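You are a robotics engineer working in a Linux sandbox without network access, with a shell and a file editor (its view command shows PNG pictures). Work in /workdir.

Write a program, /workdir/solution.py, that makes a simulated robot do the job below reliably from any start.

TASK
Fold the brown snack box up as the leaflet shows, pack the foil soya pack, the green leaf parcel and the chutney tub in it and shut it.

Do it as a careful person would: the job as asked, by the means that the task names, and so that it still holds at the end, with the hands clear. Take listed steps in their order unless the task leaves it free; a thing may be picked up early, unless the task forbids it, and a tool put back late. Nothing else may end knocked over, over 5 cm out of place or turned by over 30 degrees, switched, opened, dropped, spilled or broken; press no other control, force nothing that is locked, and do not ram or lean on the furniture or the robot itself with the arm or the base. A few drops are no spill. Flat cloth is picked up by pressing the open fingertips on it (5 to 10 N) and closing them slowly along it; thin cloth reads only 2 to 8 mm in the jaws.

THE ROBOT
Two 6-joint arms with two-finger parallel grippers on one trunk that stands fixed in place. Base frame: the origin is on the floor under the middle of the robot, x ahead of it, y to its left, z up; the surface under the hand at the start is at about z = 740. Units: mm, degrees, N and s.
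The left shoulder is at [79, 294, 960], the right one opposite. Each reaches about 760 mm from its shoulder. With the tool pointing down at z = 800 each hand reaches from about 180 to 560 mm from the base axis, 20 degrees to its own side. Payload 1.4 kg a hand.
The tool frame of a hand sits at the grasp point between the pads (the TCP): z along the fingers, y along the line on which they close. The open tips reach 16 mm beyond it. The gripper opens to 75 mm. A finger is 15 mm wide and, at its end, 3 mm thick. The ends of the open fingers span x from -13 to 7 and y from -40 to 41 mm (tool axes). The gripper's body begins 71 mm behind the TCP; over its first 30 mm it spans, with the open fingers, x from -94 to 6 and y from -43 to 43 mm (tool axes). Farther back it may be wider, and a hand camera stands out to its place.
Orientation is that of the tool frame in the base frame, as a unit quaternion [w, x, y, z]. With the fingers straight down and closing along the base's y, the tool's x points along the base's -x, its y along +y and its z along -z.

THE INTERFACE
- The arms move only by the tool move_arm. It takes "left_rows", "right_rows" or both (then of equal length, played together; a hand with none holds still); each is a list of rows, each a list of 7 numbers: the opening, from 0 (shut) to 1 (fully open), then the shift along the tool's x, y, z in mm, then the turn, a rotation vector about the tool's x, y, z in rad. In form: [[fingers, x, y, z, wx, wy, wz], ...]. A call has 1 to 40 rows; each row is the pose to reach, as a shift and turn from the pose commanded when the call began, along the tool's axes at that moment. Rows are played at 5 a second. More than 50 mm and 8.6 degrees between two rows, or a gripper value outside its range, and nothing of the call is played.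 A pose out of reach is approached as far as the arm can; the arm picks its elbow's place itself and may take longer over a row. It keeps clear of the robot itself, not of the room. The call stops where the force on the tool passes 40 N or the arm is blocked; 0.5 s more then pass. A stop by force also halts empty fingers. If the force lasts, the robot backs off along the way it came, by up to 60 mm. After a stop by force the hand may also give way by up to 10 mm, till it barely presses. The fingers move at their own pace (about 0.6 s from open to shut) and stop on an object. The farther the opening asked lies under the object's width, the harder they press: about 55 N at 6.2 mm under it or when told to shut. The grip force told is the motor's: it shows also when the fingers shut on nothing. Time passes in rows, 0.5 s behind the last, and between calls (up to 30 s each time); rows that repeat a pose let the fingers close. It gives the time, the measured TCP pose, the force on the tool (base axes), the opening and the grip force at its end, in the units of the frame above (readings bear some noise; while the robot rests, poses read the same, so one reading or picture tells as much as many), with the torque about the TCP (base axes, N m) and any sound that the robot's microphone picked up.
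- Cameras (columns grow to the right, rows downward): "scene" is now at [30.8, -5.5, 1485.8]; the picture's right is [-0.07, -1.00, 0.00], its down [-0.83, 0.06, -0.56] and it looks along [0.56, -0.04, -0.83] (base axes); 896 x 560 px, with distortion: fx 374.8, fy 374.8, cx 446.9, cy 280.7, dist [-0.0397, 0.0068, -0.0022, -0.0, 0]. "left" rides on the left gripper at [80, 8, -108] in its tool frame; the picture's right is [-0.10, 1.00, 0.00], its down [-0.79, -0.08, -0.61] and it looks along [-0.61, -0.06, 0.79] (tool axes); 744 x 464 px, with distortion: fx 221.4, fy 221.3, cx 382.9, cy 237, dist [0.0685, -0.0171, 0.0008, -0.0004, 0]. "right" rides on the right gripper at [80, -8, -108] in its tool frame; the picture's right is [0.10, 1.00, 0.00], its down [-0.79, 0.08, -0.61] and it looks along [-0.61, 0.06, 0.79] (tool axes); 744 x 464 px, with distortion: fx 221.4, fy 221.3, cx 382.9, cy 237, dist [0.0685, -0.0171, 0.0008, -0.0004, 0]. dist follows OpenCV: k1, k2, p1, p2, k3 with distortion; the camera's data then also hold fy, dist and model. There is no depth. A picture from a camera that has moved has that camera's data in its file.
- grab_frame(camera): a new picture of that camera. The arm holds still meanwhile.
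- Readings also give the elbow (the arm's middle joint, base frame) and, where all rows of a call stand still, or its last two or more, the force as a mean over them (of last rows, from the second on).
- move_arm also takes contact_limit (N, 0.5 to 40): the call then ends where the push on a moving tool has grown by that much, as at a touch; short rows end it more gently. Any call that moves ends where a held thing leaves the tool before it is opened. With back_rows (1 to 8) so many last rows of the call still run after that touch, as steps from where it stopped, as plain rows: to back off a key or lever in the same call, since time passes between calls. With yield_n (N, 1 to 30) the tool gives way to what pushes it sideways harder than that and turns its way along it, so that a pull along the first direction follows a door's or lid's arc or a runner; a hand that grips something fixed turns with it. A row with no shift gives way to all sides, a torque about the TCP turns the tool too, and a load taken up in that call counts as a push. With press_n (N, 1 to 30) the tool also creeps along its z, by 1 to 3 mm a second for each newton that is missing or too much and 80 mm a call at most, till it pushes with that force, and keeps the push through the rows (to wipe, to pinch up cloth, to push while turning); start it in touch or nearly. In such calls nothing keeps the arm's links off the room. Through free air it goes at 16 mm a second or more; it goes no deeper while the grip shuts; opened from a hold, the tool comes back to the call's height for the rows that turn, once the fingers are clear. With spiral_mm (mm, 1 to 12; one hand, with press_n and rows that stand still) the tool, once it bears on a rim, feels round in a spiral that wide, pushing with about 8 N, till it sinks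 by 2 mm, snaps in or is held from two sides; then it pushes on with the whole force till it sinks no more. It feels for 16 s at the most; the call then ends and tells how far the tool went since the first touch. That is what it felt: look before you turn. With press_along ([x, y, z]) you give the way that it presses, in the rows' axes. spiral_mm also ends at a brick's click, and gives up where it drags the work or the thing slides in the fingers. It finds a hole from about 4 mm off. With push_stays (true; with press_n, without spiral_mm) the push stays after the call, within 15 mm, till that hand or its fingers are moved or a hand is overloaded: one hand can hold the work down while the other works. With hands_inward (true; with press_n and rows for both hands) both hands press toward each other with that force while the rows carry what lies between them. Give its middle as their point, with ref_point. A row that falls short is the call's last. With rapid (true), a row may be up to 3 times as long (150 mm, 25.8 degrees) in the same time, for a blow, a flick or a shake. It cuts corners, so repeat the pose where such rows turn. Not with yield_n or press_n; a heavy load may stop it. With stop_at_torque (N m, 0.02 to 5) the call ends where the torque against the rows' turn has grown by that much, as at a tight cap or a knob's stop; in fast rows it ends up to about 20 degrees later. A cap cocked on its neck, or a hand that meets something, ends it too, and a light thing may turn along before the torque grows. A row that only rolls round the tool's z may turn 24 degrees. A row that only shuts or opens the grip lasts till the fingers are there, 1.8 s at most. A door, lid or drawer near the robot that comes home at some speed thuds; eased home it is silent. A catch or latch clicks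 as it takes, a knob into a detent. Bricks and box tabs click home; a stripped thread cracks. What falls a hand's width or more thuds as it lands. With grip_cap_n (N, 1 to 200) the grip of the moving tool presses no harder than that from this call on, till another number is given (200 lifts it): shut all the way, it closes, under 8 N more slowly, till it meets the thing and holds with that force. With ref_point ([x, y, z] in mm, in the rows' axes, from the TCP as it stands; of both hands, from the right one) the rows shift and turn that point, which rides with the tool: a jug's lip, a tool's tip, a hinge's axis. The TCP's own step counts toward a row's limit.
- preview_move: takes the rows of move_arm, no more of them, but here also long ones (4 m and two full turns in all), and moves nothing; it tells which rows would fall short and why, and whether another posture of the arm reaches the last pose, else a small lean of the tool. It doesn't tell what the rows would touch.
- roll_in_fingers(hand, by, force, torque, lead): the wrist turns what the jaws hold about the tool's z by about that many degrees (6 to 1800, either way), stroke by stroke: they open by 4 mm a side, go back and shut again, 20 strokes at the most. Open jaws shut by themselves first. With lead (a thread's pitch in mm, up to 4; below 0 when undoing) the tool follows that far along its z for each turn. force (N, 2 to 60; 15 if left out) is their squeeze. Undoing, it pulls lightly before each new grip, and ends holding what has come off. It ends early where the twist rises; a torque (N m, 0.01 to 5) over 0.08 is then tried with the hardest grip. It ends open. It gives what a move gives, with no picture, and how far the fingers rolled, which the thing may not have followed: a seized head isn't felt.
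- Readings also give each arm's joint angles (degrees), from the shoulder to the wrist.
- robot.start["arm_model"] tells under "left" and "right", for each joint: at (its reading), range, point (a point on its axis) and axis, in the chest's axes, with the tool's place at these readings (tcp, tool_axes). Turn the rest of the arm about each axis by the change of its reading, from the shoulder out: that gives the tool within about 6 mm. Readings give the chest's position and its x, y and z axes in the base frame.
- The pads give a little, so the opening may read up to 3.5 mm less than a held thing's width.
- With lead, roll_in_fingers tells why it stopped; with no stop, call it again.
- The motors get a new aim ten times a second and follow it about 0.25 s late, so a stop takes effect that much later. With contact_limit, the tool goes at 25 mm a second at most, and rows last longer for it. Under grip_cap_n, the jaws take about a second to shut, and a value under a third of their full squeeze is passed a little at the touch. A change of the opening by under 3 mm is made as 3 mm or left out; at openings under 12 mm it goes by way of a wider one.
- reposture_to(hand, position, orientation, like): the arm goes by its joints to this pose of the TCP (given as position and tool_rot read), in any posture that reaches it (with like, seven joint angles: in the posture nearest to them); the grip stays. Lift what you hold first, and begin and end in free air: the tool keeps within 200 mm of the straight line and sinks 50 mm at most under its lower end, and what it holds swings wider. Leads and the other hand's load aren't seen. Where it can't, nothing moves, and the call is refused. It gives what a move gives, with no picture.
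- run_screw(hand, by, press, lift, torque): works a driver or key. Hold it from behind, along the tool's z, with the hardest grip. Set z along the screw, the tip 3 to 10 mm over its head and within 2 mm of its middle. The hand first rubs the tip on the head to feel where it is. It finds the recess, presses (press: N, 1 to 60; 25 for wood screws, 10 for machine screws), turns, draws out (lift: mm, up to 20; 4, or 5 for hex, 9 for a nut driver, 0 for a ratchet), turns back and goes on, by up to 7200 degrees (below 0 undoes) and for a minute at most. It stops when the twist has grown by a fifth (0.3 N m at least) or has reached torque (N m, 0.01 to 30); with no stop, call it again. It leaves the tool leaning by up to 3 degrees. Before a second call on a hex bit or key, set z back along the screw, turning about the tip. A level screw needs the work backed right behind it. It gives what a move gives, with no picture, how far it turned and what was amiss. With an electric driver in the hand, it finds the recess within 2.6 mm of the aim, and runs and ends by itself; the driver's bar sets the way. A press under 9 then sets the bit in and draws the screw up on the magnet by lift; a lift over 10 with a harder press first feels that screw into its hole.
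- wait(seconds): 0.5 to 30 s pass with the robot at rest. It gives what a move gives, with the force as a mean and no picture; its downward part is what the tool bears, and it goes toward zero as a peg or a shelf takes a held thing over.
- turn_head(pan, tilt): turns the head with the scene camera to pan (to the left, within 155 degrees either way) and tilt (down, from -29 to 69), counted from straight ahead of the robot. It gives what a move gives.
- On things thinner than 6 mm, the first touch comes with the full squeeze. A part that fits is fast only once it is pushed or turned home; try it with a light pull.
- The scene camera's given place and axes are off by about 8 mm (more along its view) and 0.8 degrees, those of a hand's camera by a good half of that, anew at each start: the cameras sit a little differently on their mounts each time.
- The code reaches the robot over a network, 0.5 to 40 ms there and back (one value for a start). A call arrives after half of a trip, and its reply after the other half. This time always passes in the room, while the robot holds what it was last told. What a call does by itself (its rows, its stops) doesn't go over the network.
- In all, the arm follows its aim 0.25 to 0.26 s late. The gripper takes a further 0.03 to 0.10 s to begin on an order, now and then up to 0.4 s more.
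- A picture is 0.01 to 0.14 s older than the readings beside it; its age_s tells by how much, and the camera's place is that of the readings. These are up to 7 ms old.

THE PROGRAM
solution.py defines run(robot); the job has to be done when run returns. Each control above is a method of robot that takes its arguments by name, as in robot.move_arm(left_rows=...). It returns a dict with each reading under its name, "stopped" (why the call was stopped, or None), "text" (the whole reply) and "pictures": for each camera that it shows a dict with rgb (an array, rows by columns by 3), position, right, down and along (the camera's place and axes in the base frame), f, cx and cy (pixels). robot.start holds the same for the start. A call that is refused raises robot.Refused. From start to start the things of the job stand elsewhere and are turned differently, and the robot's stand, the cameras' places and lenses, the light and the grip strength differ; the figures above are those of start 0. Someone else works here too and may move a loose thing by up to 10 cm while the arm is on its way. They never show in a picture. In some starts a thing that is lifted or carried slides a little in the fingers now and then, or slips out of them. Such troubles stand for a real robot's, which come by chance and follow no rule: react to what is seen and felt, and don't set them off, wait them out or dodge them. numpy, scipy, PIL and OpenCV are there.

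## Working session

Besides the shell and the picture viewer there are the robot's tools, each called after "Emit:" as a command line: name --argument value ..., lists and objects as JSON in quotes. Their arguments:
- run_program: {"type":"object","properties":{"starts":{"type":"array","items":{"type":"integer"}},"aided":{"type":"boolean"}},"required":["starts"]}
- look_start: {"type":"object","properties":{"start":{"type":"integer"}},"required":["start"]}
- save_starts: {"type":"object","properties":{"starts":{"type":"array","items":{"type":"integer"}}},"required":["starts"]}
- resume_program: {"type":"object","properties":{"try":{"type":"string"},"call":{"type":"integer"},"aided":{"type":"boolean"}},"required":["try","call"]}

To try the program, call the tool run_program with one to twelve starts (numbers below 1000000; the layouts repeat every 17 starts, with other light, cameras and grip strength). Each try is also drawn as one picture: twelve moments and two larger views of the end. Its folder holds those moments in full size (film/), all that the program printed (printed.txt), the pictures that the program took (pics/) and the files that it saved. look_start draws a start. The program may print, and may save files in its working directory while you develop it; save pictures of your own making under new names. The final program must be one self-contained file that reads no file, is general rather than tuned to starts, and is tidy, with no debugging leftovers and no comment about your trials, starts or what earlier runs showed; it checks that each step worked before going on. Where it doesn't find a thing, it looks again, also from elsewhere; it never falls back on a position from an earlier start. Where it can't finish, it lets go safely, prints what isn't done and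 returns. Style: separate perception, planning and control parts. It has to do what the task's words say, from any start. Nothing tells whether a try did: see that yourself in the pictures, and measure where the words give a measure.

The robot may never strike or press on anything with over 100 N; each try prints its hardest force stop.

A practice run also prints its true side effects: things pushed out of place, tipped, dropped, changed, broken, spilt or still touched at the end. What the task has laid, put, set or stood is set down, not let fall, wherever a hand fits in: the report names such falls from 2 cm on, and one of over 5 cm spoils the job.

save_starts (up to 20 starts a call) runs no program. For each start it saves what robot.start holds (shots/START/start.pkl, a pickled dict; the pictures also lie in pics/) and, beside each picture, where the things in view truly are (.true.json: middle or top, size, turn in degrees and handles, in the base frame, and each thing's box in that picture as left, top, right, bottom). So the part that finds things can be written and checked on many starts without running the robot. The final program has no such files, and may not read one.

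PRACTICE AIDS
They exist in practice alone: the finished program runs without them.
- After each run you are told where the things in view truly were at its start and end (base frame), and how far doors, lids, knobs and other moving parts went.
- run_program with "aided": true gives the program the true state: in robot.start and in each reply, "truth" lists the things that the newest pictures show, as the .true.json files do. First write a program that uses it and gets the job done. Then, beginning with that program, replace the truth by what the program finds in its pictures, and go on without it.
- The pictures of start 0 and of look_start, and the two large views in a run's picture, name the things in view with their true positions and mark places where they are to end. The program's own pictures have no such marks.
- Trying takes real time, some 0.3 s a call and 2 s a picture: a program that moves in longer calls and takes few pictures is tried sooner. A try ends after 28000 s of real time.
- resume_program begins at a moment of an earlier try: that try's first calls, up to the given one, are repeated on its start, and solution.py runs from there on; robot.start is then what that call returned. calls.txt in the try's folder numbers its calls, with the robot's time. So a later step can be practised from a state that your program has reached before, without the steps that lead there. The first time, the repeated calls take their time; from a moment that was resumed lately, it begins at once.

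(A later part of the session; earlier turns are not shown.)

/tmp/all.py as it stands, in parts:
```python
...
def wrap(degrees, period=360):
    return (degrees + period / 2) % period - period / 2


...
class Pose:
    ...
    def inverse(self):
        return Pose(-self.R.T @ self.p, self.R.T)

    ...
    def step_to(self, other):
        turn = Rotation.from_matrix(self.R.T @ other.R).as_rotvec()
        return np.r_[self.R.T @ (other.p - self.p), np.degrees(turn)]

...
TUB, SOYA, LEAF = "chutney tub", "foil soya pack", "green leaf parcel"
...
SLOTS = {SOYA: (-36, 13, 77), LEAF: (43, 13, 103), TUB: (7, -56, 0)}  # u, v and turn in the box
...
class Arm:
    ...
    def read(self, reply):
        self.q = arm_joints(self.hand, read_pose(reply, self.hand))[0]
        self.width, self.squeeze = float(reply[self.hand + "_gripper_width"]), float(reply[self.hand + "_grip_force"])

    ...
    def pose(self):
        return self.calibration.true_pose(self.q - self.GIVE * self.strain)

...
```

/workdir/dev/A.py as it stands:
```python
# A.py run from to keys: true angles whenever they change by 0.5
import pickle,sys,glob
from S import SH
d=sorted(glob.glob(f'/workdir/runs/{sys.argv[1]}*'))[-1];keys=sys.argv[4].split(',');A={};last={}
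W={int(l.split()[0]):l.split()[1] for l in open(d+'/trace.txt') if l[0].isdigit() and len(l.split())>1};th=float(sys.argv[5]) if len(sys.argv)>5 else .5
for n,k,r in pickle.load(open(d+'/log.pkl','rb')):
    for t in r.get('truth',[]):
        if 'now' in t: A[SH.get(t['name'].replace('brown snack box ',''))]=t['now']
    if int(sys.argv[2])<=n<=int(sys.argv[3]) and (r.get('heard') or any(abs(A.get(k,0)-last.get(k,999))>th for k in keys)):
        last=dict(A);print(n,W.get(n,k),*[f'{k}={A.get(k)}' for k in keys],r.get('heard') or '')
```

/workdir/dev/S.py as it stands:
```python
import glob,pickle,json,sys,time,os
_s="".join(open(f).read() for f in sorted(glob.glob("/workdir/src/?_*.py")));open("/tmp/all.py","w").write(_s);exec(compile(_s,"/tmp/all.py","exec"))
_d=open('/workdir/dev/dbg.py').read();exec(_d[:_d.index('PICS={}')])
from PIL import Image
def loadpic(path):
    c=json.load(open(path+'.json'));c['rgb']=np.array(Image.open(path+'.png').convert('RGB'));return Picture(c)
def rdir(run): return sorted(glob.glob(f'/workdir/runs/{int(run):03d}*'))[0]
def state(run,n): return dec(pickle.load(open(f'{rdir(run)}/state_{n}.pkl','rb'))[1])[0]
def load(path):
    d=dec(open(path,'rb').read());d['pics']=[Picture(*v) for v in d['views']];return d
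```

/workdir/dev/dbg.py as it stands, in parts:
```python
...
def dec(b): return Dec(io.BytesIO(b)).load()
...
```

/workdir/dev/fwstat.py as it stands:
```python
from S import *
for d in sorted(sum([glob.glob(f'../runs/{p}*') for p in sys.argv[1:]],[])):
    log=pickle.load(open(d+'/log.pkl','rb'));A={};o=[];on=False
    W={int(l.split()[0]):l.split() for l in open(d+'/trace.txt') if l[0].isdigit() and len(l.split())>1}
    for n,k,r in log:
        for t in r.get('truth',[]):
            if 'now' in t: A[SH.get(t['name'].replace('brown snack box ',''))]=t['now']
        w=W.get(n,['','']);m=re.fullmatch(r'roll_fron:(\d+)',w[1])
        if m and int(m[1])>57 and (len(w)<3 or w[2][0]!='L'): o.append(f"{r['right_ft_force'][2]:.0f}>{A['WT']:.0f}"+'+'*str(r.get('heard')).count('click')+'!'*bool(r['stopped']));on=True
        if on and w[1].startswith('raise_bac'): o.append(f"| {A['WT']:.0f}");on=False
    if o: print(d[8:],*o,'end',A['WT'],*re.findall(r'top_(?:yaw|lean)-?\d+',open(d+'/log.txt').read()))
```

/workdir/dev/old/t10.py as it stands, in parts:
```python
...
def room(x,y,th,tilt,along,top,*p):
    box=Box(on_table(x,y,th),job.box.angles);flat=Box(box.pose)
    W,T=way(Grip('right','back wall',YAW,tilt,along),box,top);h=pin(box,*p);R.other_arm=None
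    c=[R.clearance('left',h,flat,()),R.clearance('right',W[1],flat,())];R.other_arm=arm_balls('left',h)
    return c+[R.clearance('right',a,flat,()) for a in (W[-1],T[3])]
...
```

```bash
cd /workdir/dev; python M.py 090 | cut -c1-640; python fwstat.py 090 | cut -c1-150; bash L 090_start54 440 999 | cut -c1-170; python A.py 090_start54 440 999 RS,LS,FW,WT,IW 1.9
```

```text
start51 v11,11 as as p0 p1 p3 p19 p32 p70 c88 s p <246 pry:21 row 13 (right ): blocked ( on something outside)>20 p <263 pry:21 row 13 (right ): blocked ( on something outside)>36 p70 c94 s e88 e91 e90 e91 s 470:FW++89 BW15 s w90 s w95 w61 pk pk pk 755:SH87,92 797 DONE t=1469 @(407,-17,741,0,t0) WT=82 IW=97
start52 v11,11 as p24 p55 p71 c94 s p20 p36 p72 c95 s e89 s e89 e88 s e89 s 424:FW++88 BW27 s w92 s w92 w61 pk pk pk 682:SH85,93 717 DONE t=1357 @(390,-20,741,6,t0) FL=85
start53 v11,11 as p <93 pry:21 row 13 (right ): blocked ( on something outside)>27 p <110 pry:21 row 13 (right ): blocked>70 c <126 crease_ov:11 row 16 (right ): 40 N >INT73 c95 s p24 p47 p74 c95 s e85 s e89 s e90 s e90 s 453:FW++90 BW25 s w90 s w95 w60 pk pk pk 735:SH86,93 777 DONE t=1415 @(387,-19,741,1,t0) WT=81 IW=98 FL=85
start54 v11,11 as as p <119 pry:19 row 6 (right ): blocked ( on something outside)>19 p(P21)28 p54 s p72 c96 p23 p40 p68 c92 s e90 s e90 s e90 s e90 s 475:FW++89 BW28 s w93 s w94 w59 pk pk(P21) s pk <739 INT green leaf parcel has moved> pk s pk [801 locate unseen err [-36. 100.4 137.9]] 823:rk 838:rk 850:rk [862 leaf unseen] 870 FAILED Failed('the green leaf parcel is not to be seen') [] t=1547 @(406,-16,741,32,t0) FW=51 WT=45 IW=64 BW=22 LID=-2 FL=62
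start55 v11,11 as as <95 moved foil soya pack> <95 INT foil soya pack has moved> as as [136 locate [-5.6 2.6 0. ] err [-6.6 3.8 0.5]] p19 p36 p71 s c89 s p(P21)12 p22 p32 p62 c84 c86 e88 e90 e92 e92 434:FW(P31) <457 roll_fron:51/release:3 row 4 (left ): held thing left tool>++89 BW27 s(P38) w91 s w92 w61 pk pk pk 706:SH87,94 744 DONE t=1412 @(350,-20,741,10,t0) FL=85
start56 v11,11 as as p25 p62 c94 s p21 p36 p71 c96 s e88 s e90 s e89 s e88 s 475:FW++88 BW26 s w90 s w94 w63 pk pk [727 locate [2.4 2.1 0.4] err [6.4 0.7 0.2]] pk <755 moved chutney tub> <755 INT chutney tub has moved> pk 787:SH86,93 829 DONE t=1426 @(386,-18,741,0,t0) FL=85
start57 v11,11 as p20 p36 p70 c93 p22 p39 p70 c91 s e89 s e90 e88 s e91 s 388:FW++89 BW26 s w91 s w93 w60 pk pk pk 673:SH86,95 716 DONE t=1333 @(394,-17,741,5,t0) WT=82 IW=98 FL=85
start58 v11,11 p27 p45 p71 c89 s p20 p32 s p69 c93 s e88 s e91 e88 s e90 s 442:FW++89 BW15 s w91 s w93 w61 pk <664 moved foil soya pack> <664 INT foil soya pack has moved> pk pk pk 743:SH87,91 785 DONE t=1428 @(394,-15,741,1,t0)
start59 v11,11 as as 115:rk as(P24) p(P25)10 p25 p42 p68 c94 p28 p65 c90 s e89 s e90 s e88 e91 s 465:FW++89 BW28 s w91 s w94 w59 pk pk pk 741:SH87,91 780 DONE t=1422 @(397,-7,741,2,t0) WT=81 IW=98 FL=85
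start60 v11,11 as <60 moved foil soya pack> <60 INT foil soya pack has moved> as as p22 p39 p71 c91 s p <190 pry:19 row 3 (left ): 40 N >INT0 p5 p22 p35 s p68 c96 s e-32/-43 s e89 s e90 s e90 s 492:FW++89 BW27 s w91 s w94 w60 pk pk pk 754:SH86,92 789 DONE t=1476 @(391,-15,741,3,t0) WT=80 IW=99
start62 v11,11 as as 120:rk 137:rk 154:rk as [181 locate unseen err [ 2. 1.5 -0.2]] <187 set_aside:10/put_down:6 row 8 (left ): held thing left tool>INT as p <231 pry:21 row 13 (right ): blocked ( on something outside)>21 p <248 pry:21 row 13 (right ): blocked>37 p <260 pry:21 row 13 (right ): blocked>73 c96 p20 p33 p65 c93 s e88 s e89 e91 s e91 s 505:FW++89 BW15 s w90 s w94 w62 pk pk pk 798:SH87,92 837 DONE t=1516 @(405,-20,741,2,t0) WT=81 IW=98
start66 v11,11 as as 116:rk 133:rk 150:rk as p22 p37 p68 s c96 p23 p38 p68 c93 s e90 s e91 s e88 s e90 s 558:FW++89 BW27 s w90 s w94 w61 pk pk pk 852:SH87,91 896 DONE t=1567 @(393,-19,741,2,t0) WT=81 IW=98
090_start51 15>69 -1>86 | 85 end 81.9 top_yaw-26 top_lean22
090_start52 16>69 -1>84 | 83 end 78.7 top_yaw-26 top_lean19
090_start53 15>80++ -2>80 | 80 end 81.3 top_yaw-26 top_lean22
090_start54 16>80++ -2>80 | 79 end 45.1 top_yaw-26 top_lean18
090_start55 17>80++ -2>80 | 80 end 76.0 top_yaw206 top_lean11
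090_start56 14>80++ -2>80 | 80 end 78.1 top_yaw-26 top_lean22
090_start57 17>80++ -2>80 | 80 end 81.6 top_yaw-26 top_lean22
090_start58 13>80++ -2>80 | 80 end 78.9 top_yaw-26 top_lean22
090_start59 15>80++ -2>80 | 80 end 81.1 top_yaw-26 top_lean20
090_start60 16>80++ -2>80 | 80 end 80.1 top_yaw-26 top_lean22
090_start62 14>69 -1>83 | 83 end 80.6 top_yaw-26 top_lean21
090_start66 12>70 -2>85 | 85 end 81.4 top_yaw-26 top_lean22
/workdir/runs/090_start54
459   look (395,-102,18) RBE=90
459 slide right yaw90 ->(398,-66,-24) LS P0  => (396,-69,-23) LS=91
475 roll_front_wall side_yaw90 side_tilt20 side_along-29 top_yaw-26 top_lean18 top_along-61 P4 
501 ! roll_fron:60 heard click, click => (390,-71,-23) FW=89 WT=78 IW=97
513 raise_back_wall  P0  => (396,-72,-23) ERR[-2.4  1.7  0. ] BW=28
530 slide left yaw-90 tilt-6 along11 ->(400,66,-26) FW P1  => (402,63,-26)
545 fold_lid_panel yaw90 LW tilt62 along-30 peak156 seconds25 lead26 swing27 turn0 P6 FL:2 => (402,62,-26) LW=93
574 slide left yaw-90 ->(398,-16,23) FW P0  => (397,-12,22)
595 fold_lid_panel yaw90 RW tilt-29 along30 peak153 seconds25 lead17 swing-13 turn-46 P5  => (399,-13,-3) RW=94
628 fold_lid_panel yaw90 FL tilt12 along-16 peak120 seconds0 lead18 swing0 turn10 P0  => (402,-10,1) FL=59
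670 pack flip0 end180 spin-67 lean-7 soya(439,259,0) P2  loc [-2.2  1.5  0. ] err [-0.7 -0.   0.2] => (401,-10,1) ERR[-1.   2.  -0.2]
691 pack flip0 end180 spin-67 lean-26 leaf(572,257,-90) P21 reach:-2 loc [ 3.  -1.4  1.1] err [3.8 0.8 0.3] => (402,-10,1)
719 slide left yaw-90 ->(454,70,-20) FW P0  => (454,68,-20)
734 pack flip0 end180 spin36 lean-14 leaf(451,4,-75) P4 
739 ! INT the green leaf parcel has moved => (454,68,-20)
747 pack flip0 end0 spin-82 lean-13 tub(338,255,0) P3  loc [-1.1  3.4  0. ] err [ 0.7  2.  -0.8] => (453,69,-20)
774 slide left yaw-90 ->(404,-54,21) FW P0  => (405,-49,20) WT=82/70 IW=98/109
796 pack flip180 end180 spin-90 lean-17 leaf(505,67,82) P4  loc unseen err [-36.  100.4 137.9] => (401,-49,22)
823 rake right roll-90 lean12 swing9 veer-12 stroke67 tub(429,-107,0) P13 RTGLP:4 => (400,-49,22)
838 rake left roll-90 veer-4 leaf(454,-36,-50) P5  => (409,-39,25)
850 rake left roll-90 swing15 leaf(464,-3,-60) P3  => (405,-15,32) leaf unseen
870 FAILED Failed('the green leaf parcel is not to be seen') []
870 end t=1547 cpu=173 @(406,-16,741,32,t0) RS=89 LS=89 RFE=89 LFE=86 RBE=89 LBE=86 FW=51 WT=45 IW=64 BW=22 LID=-2 RW=91 LW=92 FL=62 tub(411,-3,753,t0) soya(374,-48,753,t
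440 fold_ear:8/take_hold:2/settle RS=90.8 LS=90.1 FW=-0.0 WT=-0.2 IW=0.2 
444 fold_ear:8/take_hold:5 RS=91.8 LS=90.1 FW=-2.9 WT=0.7 IW=1.5 
445 fold_ear:9 RS=92.0 LS=90.1 FW=-0.0 WT=-0.1 IW=0.1 
487 roll_fron:42 RS=91.9 LS=79.4 FW=0.3 WT=-0.1 IW=0.1 
489 roll_fron:44 RS=91.9 LS=91.5 FW=14.9 WT=8.3 IW=7.2 
490 roll_fron:45 RS=91.4 LS=90.0 FW=88.8 WT=82.0 IW=84.5 
491 roll_fron:48 RS=89.0 LS=89.9 FW=88.8 WT=81.6 IW=84.8 
493 roll_fron:49 RS=88.3 LS=89.9 FW=90.0 WT=69.9 IW=110.3 
501 roll_fron:60 RS=88.8 LS=90.0 FW=89.7 WT=80.4 IW=100.0 click, click
523 raise_bac:13/release:2 RS=88.8 LS=90.0 FW=89.6 WT=78.1 IW=100.9 
551 fold_lid_:16/take_hold:5 RS=88.8 LS=89.9 FW=89.8 WT=77.3 IW=103.1 
618 fold_lid_:23/release:2 RS=88.8 LS=89.7 FW=89.7 WT=74.8 IW=104.1 
785 slide:10/take_hold:5 RS=88.8 LS=89.0 FW=90.0 WT=74.2 IW=106.0 
789 slide:13/release:2 RS=88.8 LS=89.0 FW=89.8 WT=69.6 IW=108.8 
802 pack:3/pick_up:5 RS=88.8 LS=90.2 FW=88.9 WT=65.2 IW=101.2 
803 pack:3/pick_up:6/settle RS=88.9 LS=90.8 FW=52.0 WT=45.2 IW=64.5 
816 pack:4/put_down:13 RS=88.9 LS=85.9 FW=51.8 WT=45.2 IW=64.5 
840 rake:15/reach RS=88.9 LS=88.8 FW=51.7 WT=45.2 IW=64.4 
```

```bash
cd /workdir/dev; bash T 090_start54 691 720; cat > pkstat.py <<'E'
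from S import *
for d in sorted(sum([glob.glob(f'../runs/{p}*') for p in sys.argv[1:]],[])):
    L=[l.split() for l in open(d+'/log.txt')];o=[]
    for i,w in enumerate(L):
        if w[1]=='pack':
            nx=[x for x in L[i+1:] if x[1]=='look' or 'INT' in x][0]
            if nx[1]!='look': continue
            D=dec(open(f'{d}/look_{int(nx[0]):04d}.pkl','rb').read());name=[n for n in SLOTS if any(x.startswith(n.split()[1]) for x in w)][0]
            job=dec(pickle.load(open(f'{d}/state_{nx[0]}.pkl','rb'))[1])[0]
            s=name.split()[1][0]+''.join(x[4:] for x in w if x.startswith('lean'))
            if D['items']:
                t=D['true'].pose.step_to(D['items'][name].foot);s+='(%d,%d,%d)'%(t[0]-SLOTS[name][0],t[1]-SLOTS[name][1],wrap(t[5]-SLOTS[name][2],180)*(name!=TUB))
            if name in job.items:
                u,v,_=job.room.box.pose.inverse()(job.items[name].outline).T;s+='[%d %d %d]'%(np.abs(u).max(),v.max(),v.min())
            o.append(s)
    print(d[17:],*o)
E
OMP_NUM_THREADS=1 python pkstat.py 088 090
```

```text
# 691 look (401,-10,1) ERR[-1. 2. -0.2]
# 691 pack flip0 end180 spin-67 lean-26 leaf(572,257,-90) P21 :-2
# 701 locate [3. -1.4 1.1] err [3.8 0.8 0.3]
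702 :3/pick_up:5 L5 F[4 1 0] w64.1 
704 :3/pick_up:7 L7 F[0 0 1] w37.6 
705 :4/put_down:5 L8 F[-1 0 -1] w37.6 leaf(563,258,821,t1)
706 :4/put_down:6 L17 F[3 -1 -1] w37.6 leaf(443,6,829,t1)
710 :4/put_down:10/settle L1 F[-1 0 -3] w37.6 leaf(444,5,834,t0)
711 :4/put_down:11 L10 F[-1 0 2] w37.6 leaf(447,4,765,t0)
712 :4/put_down:13 L4 F[-1 1 1] w46.6 leaf(447,4,753,t0)
713 :4/put_down:14 L7 F[0 1 -1] w46.6 
# 719 look (402,-10,1)
# 719 slide left yaw-90 ->(454,70,-20) FW P0 
22 s-7(0,2,0)[73 70 -44] l-9(0,6,-1)[76 75 -40] t-17(0,1,0)[35 -29 -81]
25
29
30 s-7(0,-3,0)[73 66 -49] l-7(0,5,0)[76 75 -40] t-13(0,1,0)[36 -28 -80]
37 s-7(0,0,-1)[73 67 -48] l-8(-1,-4,-1)[77 64 -51] t-15(0,1,0)[36 -32 -81]
38 s(0,4,0)[72 73 -42] l-9(0,5,0)[76 76 -39] t-14(3,2,0)[43 -21 -84]
42 s-7(0,0,0)[70 66 -47] l-7(-1,3,0)[76 72 -44] t-15(3,0,0)[39 -31 -83]
44 s-7(0,0,0)[73 67 -47] l-9(-1,5,-1)[76 74 -41] t-18(1,0,0)[36 -32 -82]
45
46 s-7(1,2,-1)[73 71 -44] l-6(-1,7,0)[75 76 -39] t-12(2,1,0)[38 -29 -82]
48 l-9(-2,4,-1)[75 72 -43] t-15(-1,2,0)[32 -30 -79] s-7(-2,0,-1)[74 67 -48]
50 s-7(0,-2,0)[73 67 -48] l-7(-1,4,-1)[75 73 -42] t-13(2,0,0)[38 -28 -81]
51 s-7(-3,-1,-1)[76 68 -46] l-9(0,1,0)[77 70 -45] t-16(0,2,0)[33 -29 -78]
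52 s-8(0,3,-1)[73 71 -44] l-8(-1,2,0)[76 71 -44] t-14(-1,0,0)[34 -30 -83]
53 s-6(0,2,0)[74 71 -44] l-10(-1,3,0)[76 73 -42] t-14(0,1,0)[33 -30 -81]
54 s-7(0,-1,0)[71 66 -48] l-26(2,3,0)[81 71 -44] t-13(4,1,0)[44 -24 -86] l-17(-8,-31,6)[76 36 -80]
55 s-7(0,1,0)[72 68 -46] l-7(1,1,0)[78 72 -43] t-14(1,0,0)[39 -28 -84]
56 s-7(-3,3,0)[73 72 -42] l-10(-3,4,0)[74 74 -41] t-18(-2,1,0)[32 -29 -79]
57 s-7(0,0,0)[73 69 -46] l-9(0,5,0)[77 74 -41] t-19(3,0,0)[38 -30 -83]
58 s-7(-2,1,-1)[73 69 -46] l-7(0,1,-1)[77 71 -44] t-13(0,3,0)[33 -28 -78]
59 s-7(1,0,0)[70 69 -45] l-7(0,2,0)[76 70 -45] t-13(3,1,0)[36 -31 -82]
60 s-6(0,0,0)[73 68 -47] l-21(0,5,0)[78 74 -42] t-14(0,-1,0)[34 -33 -84]
62 s-7(0,0,0)[70 67 -47] l-9(0,3,0)[78 73 -43] t-16(3,1,0)[37 -30 -80]
66 s-7(-1,-1,0)[72 68 -46] l-7(-1,2,-1)[76 71 -44] t-15(-1,-1,0)[35 -32 -83]
```

```bash
cd /workdir; wc -l src/*; cat src/f_job.py
```

```text
   380 src/a_geometry.py
   402 src/b_perception.py
   372 src/c_planning.py
   422 src/d_manoeuvres.py
   275 src/e_control.py
   294 src/f_job.py
  2145 total


# ======================================================================================
# The job
# ======================================================================================

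STATION = (380, -50, -3)  # where the box is best worked on: x, y and turn
WALL_STATION = (420, -65, -25)
SQUARE = 83  # a crease counts as folded from this angle on
LEAST_CLEARANCE = -12.0


def guesses_for(name):
    """The angles that a crease, and those that bend along with it, may be found at."""
    if name == "front wall":
        return [dict(zip(FRONT_STRIP, (wall, 0.46 * curl, 0.54 * curl)))
                for wall, curl in product(range(0, 91, 10), range(0, 181, 20))]
    if name == "lid":
        return [{"back wall": wall, "lid": lid} for wall, lid in product(range(0, 91, 10), range(2, 93, 10))]
    return [{name: angle} for angle in range(-24 if "ear" in name else 0, 115, 6)]


def repeat(step, until, tries, problem):
    """Do a step till what is seen afterwards shows that it has worked."""
    for _ in range(tries):
        if until():
            return
        step()
    if not until():
        raise Failed(problem)


class Job:
    def __init__(self, robot):
        self.robot = robot
        self.arms = Arms(robot)
        self.room = self.arms.room
        self.leaflet = None
        self.items = {}
        self.packed = {}

    def angle(self, name):
        return self.room.box.angles[name]

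    # ---- looking ----

    def turn_head(self, pan=0, tilt=60):
        self.arms.note(self.robot.turn_head(pan=pan, tilt=tilt))

    def look_around(self, find, what):
        """Turn the head this way and that till `find` gets something from its picture."""
        for pan, tilt in ((0, 60), (20, 55), (-20, 55), (40, 50)):
            self.turn_head(pan, tilt)
            found = find(self.arms.picture("scene"))
            if found:
                self.turn_head()
                return found
        raise Failed(f"{what} is not to be seen")

    def survey(self, picture):
        """Find table, leaflet and blank, and correct the head camera's pose by the blank's known shape."""
        table = find_table(picture)
        rough = table and find_blank(picture, table)
        if not rough:
            return False
        blank = BoxTracker([picture]).track(Box(rough)).pose
        found = locate_camera(picture, blank.inverse() @ picture.camera, (8, 8, 8, 0.8, 0.8, 1.5), (10, 6, 4, 2, 2))
        if not found:
            return False
        self.arms.head_error = self.arms.head_error @ picture.camera.inverse() @ blank @ found[0]
        picture.camera = blank @ found[0]
        self.room.box, self.room.table = Box(blank), find_table(picture)
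        self.note_things(picture)
        return True

    def is_inside(self, item):
        return np.abs(self.room.box.pose.inverse()(item.foot.p)[:2]).max() < 80 and self.angle("front wall") > SQUARE

    def note_things(self, picture):
        box = self.room.box
        self.items = find_items(picture, self.room.table)
        self.leaflet = self.leaflet or find_leaflet(picture, self.room.table)
        loose = {name: item for name, item in self.items.items() if not self.is_inside(item)}
        self.room.things = {**loose, "leaflet": self.leaflet} if self.leaflet else loose
        marks = {"box": box.landmarks, **{name: item.landmarks for name, item in loose.items()}}
        self.arms.watch({name: points[~picture.shows("table", points)] for name, points in marks.items()})

    def look(self, *creases):
        """With the hands out of the way, measure the box's pose, these creases and the places of the things."""
        self.arms.park()
        if self.angle("back wall") > 5:  # the open lid sinks slowly
            creases = dict.fromkeys(("lid" if self.angle("lid") or "lid" in creases else "back wall", *creases))
        pictures = [self.arms.picture(camera) for camera in ("scene", *HANDS)]
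        tracker = BoxTracker(pictures)
        self.room.box = tracker.track(self.room.box, [guesses_for(name) for name in creases])
        if self.arms.clicked(2) and tracker.shows_front_wall_open(self.room.box):
            self.room.box, self.arms.clicks = tracker.track(self.room.box, [guesses_for("front wall")]), 0
        self.note_things(pictures[0])

    def item(self, name):
        if name not in self.items:
            self.items[name] = self.look_around(lambda picture: find_items(picture, self.room.table).get(name),
                                                "the " + name)
        return self.items[name]

    def calibrate(self, hand):
        """Learn where a hand truly is from its own camera's views of the blank, if that lay still meanwhile."""
        arm, calibration, blank = self.arms[hand], self.arms[hand].calibration, self.room.box.pose
        shots = []
        for aim in [*plan_views(self.room, hand, 10), PARKING[hand]]:
            self.arms.reach(hand, aim)
            arm.learn_friction()
            shots.append((arm.q, self.arms.picture(hand)))
        self.look_around(self.survey, "the flat box")
        if np.abs(blank.step_to(self.room.box.pose)).max() < 2:
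            calibration.mount = locate_mount([picture for _, picture in shots], calibration.mount)
            for q, picture in shots:
                found = locate_camera(picture, blank.inverse() @ calibration.camera(q))
                if found:
                    calibration.add_view(q, blank @ found[0], found[1])
        self.arms.jump(hand, PARKING[hand])

    # ---- planning and doing one manoeuvre ----

    def holds(self):
        """The walls by which the box can be slid."""
        if self.arms.clicked(2):
            return {"wall": "front wall", "hand": "left", "yaw": -90}
        walls = tuple(name for name in SIDES if self.angle(name) > 50)
        return {"wall": walls} if walls else {}

    def carry_out(self, plan, creases=()):
        if plan.clearance < LEAST_CLEARANCE:
            raise Failed("there is no room to " + plan.manoeuvre.__name__.replace("_", " "))
        try:
            plan.run(self.arms)
            self.room.box = plan.outcome
            self.arms.park()
        except (Interrupted, self.robot.Refused):
            self.arms.back_out()
        self.look(*creases)

    def perform(self, manoeuvre, creases=(), near=STATION, **options):
        """Carry out a manoeuvre, after sliding the box if there is more room elsewhere, and look at the outcome."""
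        plan, elsewhere = find_plan(self.room, manoeuvre, **options), None
        for gain in (8, 16, 25, 40):
            if plan.penalty < gain:
                break
            holds = self.holds()
            places = station(*near) if holds else {**station(*near), "box_yaw": self.room.box.pose.yaw}
            elsewhere = find_plan(self.room, manoeuvre, holds and elsewhere, **options, **places)
            if elsewhere.penalty > plan.penalty - gain:
                break
            move = find_plan(self.room, slide if holds else drag, goal=elsewhere.box.pose, **holds)
            if move.clearance < LEAST_CLEARANCE:
                break
            self.carry_out(move, [name for name in SIDES if name == move.settings.get("wall")])
            plan = find_plan(self.room, manoeuvre, elsewhere, **options)
        self.carry_out(plan, creases)

    # ---- the steps ----

    def get_ready(self):
        for hand in HANDS:
            self.arms.jump(hand, PARKING[hand])
        self.look_around(self.survey, "the flat box")
        for hand in HANDS:
            repeat(lambda: self.calibrate(hand), lambda: len(self.arms[hand].calibration.views) >= 6, 3,
                   f"the {hand} hand's camera does not see the box well")

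    def is_handy(self, name, room):
        """Whether the left hand can pick a thing up from above."""
        item, yaws = self.item(name), tuple(range(0, 360, 45 if name == TUB else 180))
        return find_plan(room, pick_up, item=item, hand="left", yaw=yaws, lean=Near(0, -15, 15, 0)).clearance > 0

    def lies_ready(self, name):
        """Whether a thing is out of the box's way, in full view and in reach."""
        item = self.item(name)
        return (item.foot.p[0] > 272 and WORK_ZONE.distances(item.outline).min() > -16
                and self.is_handy(name, self.room.without(ITEM_SIZES)))

    def bring_near(self, name):
        item = self.item(name)
        edge = self.room.table.outline[:, 1].max()
        plan = find_plan(self.room, set_aside, room=self.room, item=item,
                         y=Near(min(max(item.foot.p[1], 260), edge - 30), 190, 430, 0.02))
        if plan.clearance < 0:
            raking = find_plan(self.room, rake, room=self.room, item=item)
            plan = raking if raking.clearance > plan.clearance else plan
        self.carry_out(plan)

    def clear_work_zone(self):
        for name in sorted(ITEM_SIZES, key=lambda name: np.linalg.norm(self.item(name).foot.p - arm_root("left"))):
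            for _ in range(10):
                if self.lies_ready(name):
                    break
                self.bring_near(name)

    def raise_side(self, name, dip=3, squeeze=13):
        if self.angle(name) < 56:
            self.perform(pry, carried_by([name]), name=name, dip=dip, squeeze=squeeze)
        else:
            self.perform(crease_over, carried_by([name]), name=name)

    def raise_sides(self):
        for name in sorted(SIDES, key=lambda name: find_plan(self.room, pry, name=name).penalty):
            ways = cycle([(3, 13), (2.5, 16), (4, 10), (2, 13), (3.5, 16)])
            repeat(lambda: self.raise_side(name, *next(ways)), lambda: self.angle(name) > SQUARE - 5, 18,
                   f"the {name} does not stay up")
        for name in SIDES:
            if self.angle(name) < SQUARE + 2:  # its ear would stand too high for the front wall to roll over
                self.raise_side(name)

    def fold_ears(self):
        for end, spot in (("front", Near(-230, -290, -170, 0.03)), ("back", Near(170, 20, 185, 0.03))):
            for name in (f"left {end} ear", f"right {end} ear"):
                repeat(lambda: self.perform(fold_ear, [name], name=name, spot=spot), lambda: self.angle(name) > SQUARE, 4,
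                       f"the {name} does not stay in")

    def lock_front_wall(self):
        repeat(lambda: self.perform(roll_front_wall, ["front wall"], WALL_STATION),
               lambda: self.arms.clicked(2) and self.angle("front wall") > 75, 5, "the front wall does not lock")
        self.room.box = self.room.box.folded({**ROLLED, **dict.fromkeys(SIDES, 90)})

    def raise_back_wall(self):
        repeat(lambda: self.perform(raise_back_wall, ["back wall"], WALL_STATION),
               lambda: self.angle("back wall") > 14, 4, "the back wall does not come up")

    def fold_lid_panel(self, name):
        near, tilt, along, lead, swing, turn = {
            "left wing": ((397, 24, -26), Near(62, -35, 95, 0.02), Near(-30, -40, -15, 0.3), 26, 27, 0),
            "right wing": ((383, -16, 25), Near(-23, -95, 35, 0.02), Near(30, 15, 40, 0.3), 18, -8, -43),
            "flap": ((405, 0, 8), Near(12, -35, 35, 0.05), Near(-16, -40, 40, 0.03), 18, 0, 10)}[name]
        peak, seconds = (Near(120, 114, 120, 1.0), 0.5) if name == "flap" else (Near(156, 140, 156, 1.2), 25)
        self.perform(fold_lid_panel, [name], near, name=name, tilt=tilt, along=along, peak=peak,
                     seconds=seconds, lead=Near(lead, 0, 34, 0.05), swing=Near(swing, -15, 45, 0.05),
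                     turn=Near(turn, -50, 50, 0.05))
        self.lock_front_wall()

    def fold_lid_panels(self):
        for name, angle in (("left wing", SQUARE), ("right wing", SQUARE), ("flap", 50)):
            repeat(lambda: self.fold_lid_panel(name), lambda: self.angle(name) > angle, 4,
                   f"the {name} does not stay in")

    def is_packed(self, name):
        """Whether a thing lies in the box, clear of where wings and flap come down. There it may be out of sight."""
        if name in self.items or not self.packed.get(name):
            u, v, _ = self.room.box.pose.inverse()(self.item(name).outline).T
            self.packed[name] = np.abs(u).max() < 81 and v.max() < 78 and v.min() > -90
        return self.packed[name]

    def pack_next(self):
        waiting = [name for name in SLOTS if not self.is_packed(name)]
        handy = [name for name in waiting if self.is_inside(self.item(name)) or self.is_handy(name, self.room)]
        if handy:
            self.perform(pack, item=self.item(handy[0]))
        else:
            self.bring_near(waiting[0])

    def pack_items(self):
        repeat(self.pack_next, lambda: all(map(self.is_packed, SLOTS)), 14, "not all things get into the box")

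    def shut_lid(self):
        self.perform(shut_lid, ["lid"], (384, -70, 0))
        if self.angle("back wall") + self.angle("lid") < 75:
            self.look("left wing", "right wing", "flap")
            for name, angle in (("left wing", 89), ("right wing", 89), ("flap", 42)):
                if self.angle(name) < angle:
                    self.fold_lid_panel(name)

    def shut_box(self):
        repeat(self.shut_lid, lambda: self.angle("back wall") + self.angle("lid") > 176, 4, "the lid does not stay shut")

    def steps(self):
        return [("finding the box", self.get_ready), ("making room", self.clear_work_zone),
                ("raising the sides", self.raise_sides), ("folding the ears in", self.fold_ears),
                ("locking the front wall", self.lock_front_wall), ("raising the back wall", self.raise_back_wall),
                ("folding the lid's wings and flap", self.fold_lid_panels), ("packing", self.pack_items),
                ("shutting the lid", self.shut_box)]


def run(robot):
    job = Job(robot)
    steps = job.steps()
    for index, (_, step) in enumerate(steps):
        try:
            step()
        except (Failed, robot.Refused) as problem:
            with suppress(Failed, robot.Refused):
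                job.arms.back_out()
                job.arms.park()
            print(f"Stopped: {problem}. Not done: {', '.join(name for name, _ in steps[index:])}.")
            return
    print("The box is folded, packed and shut.")
```

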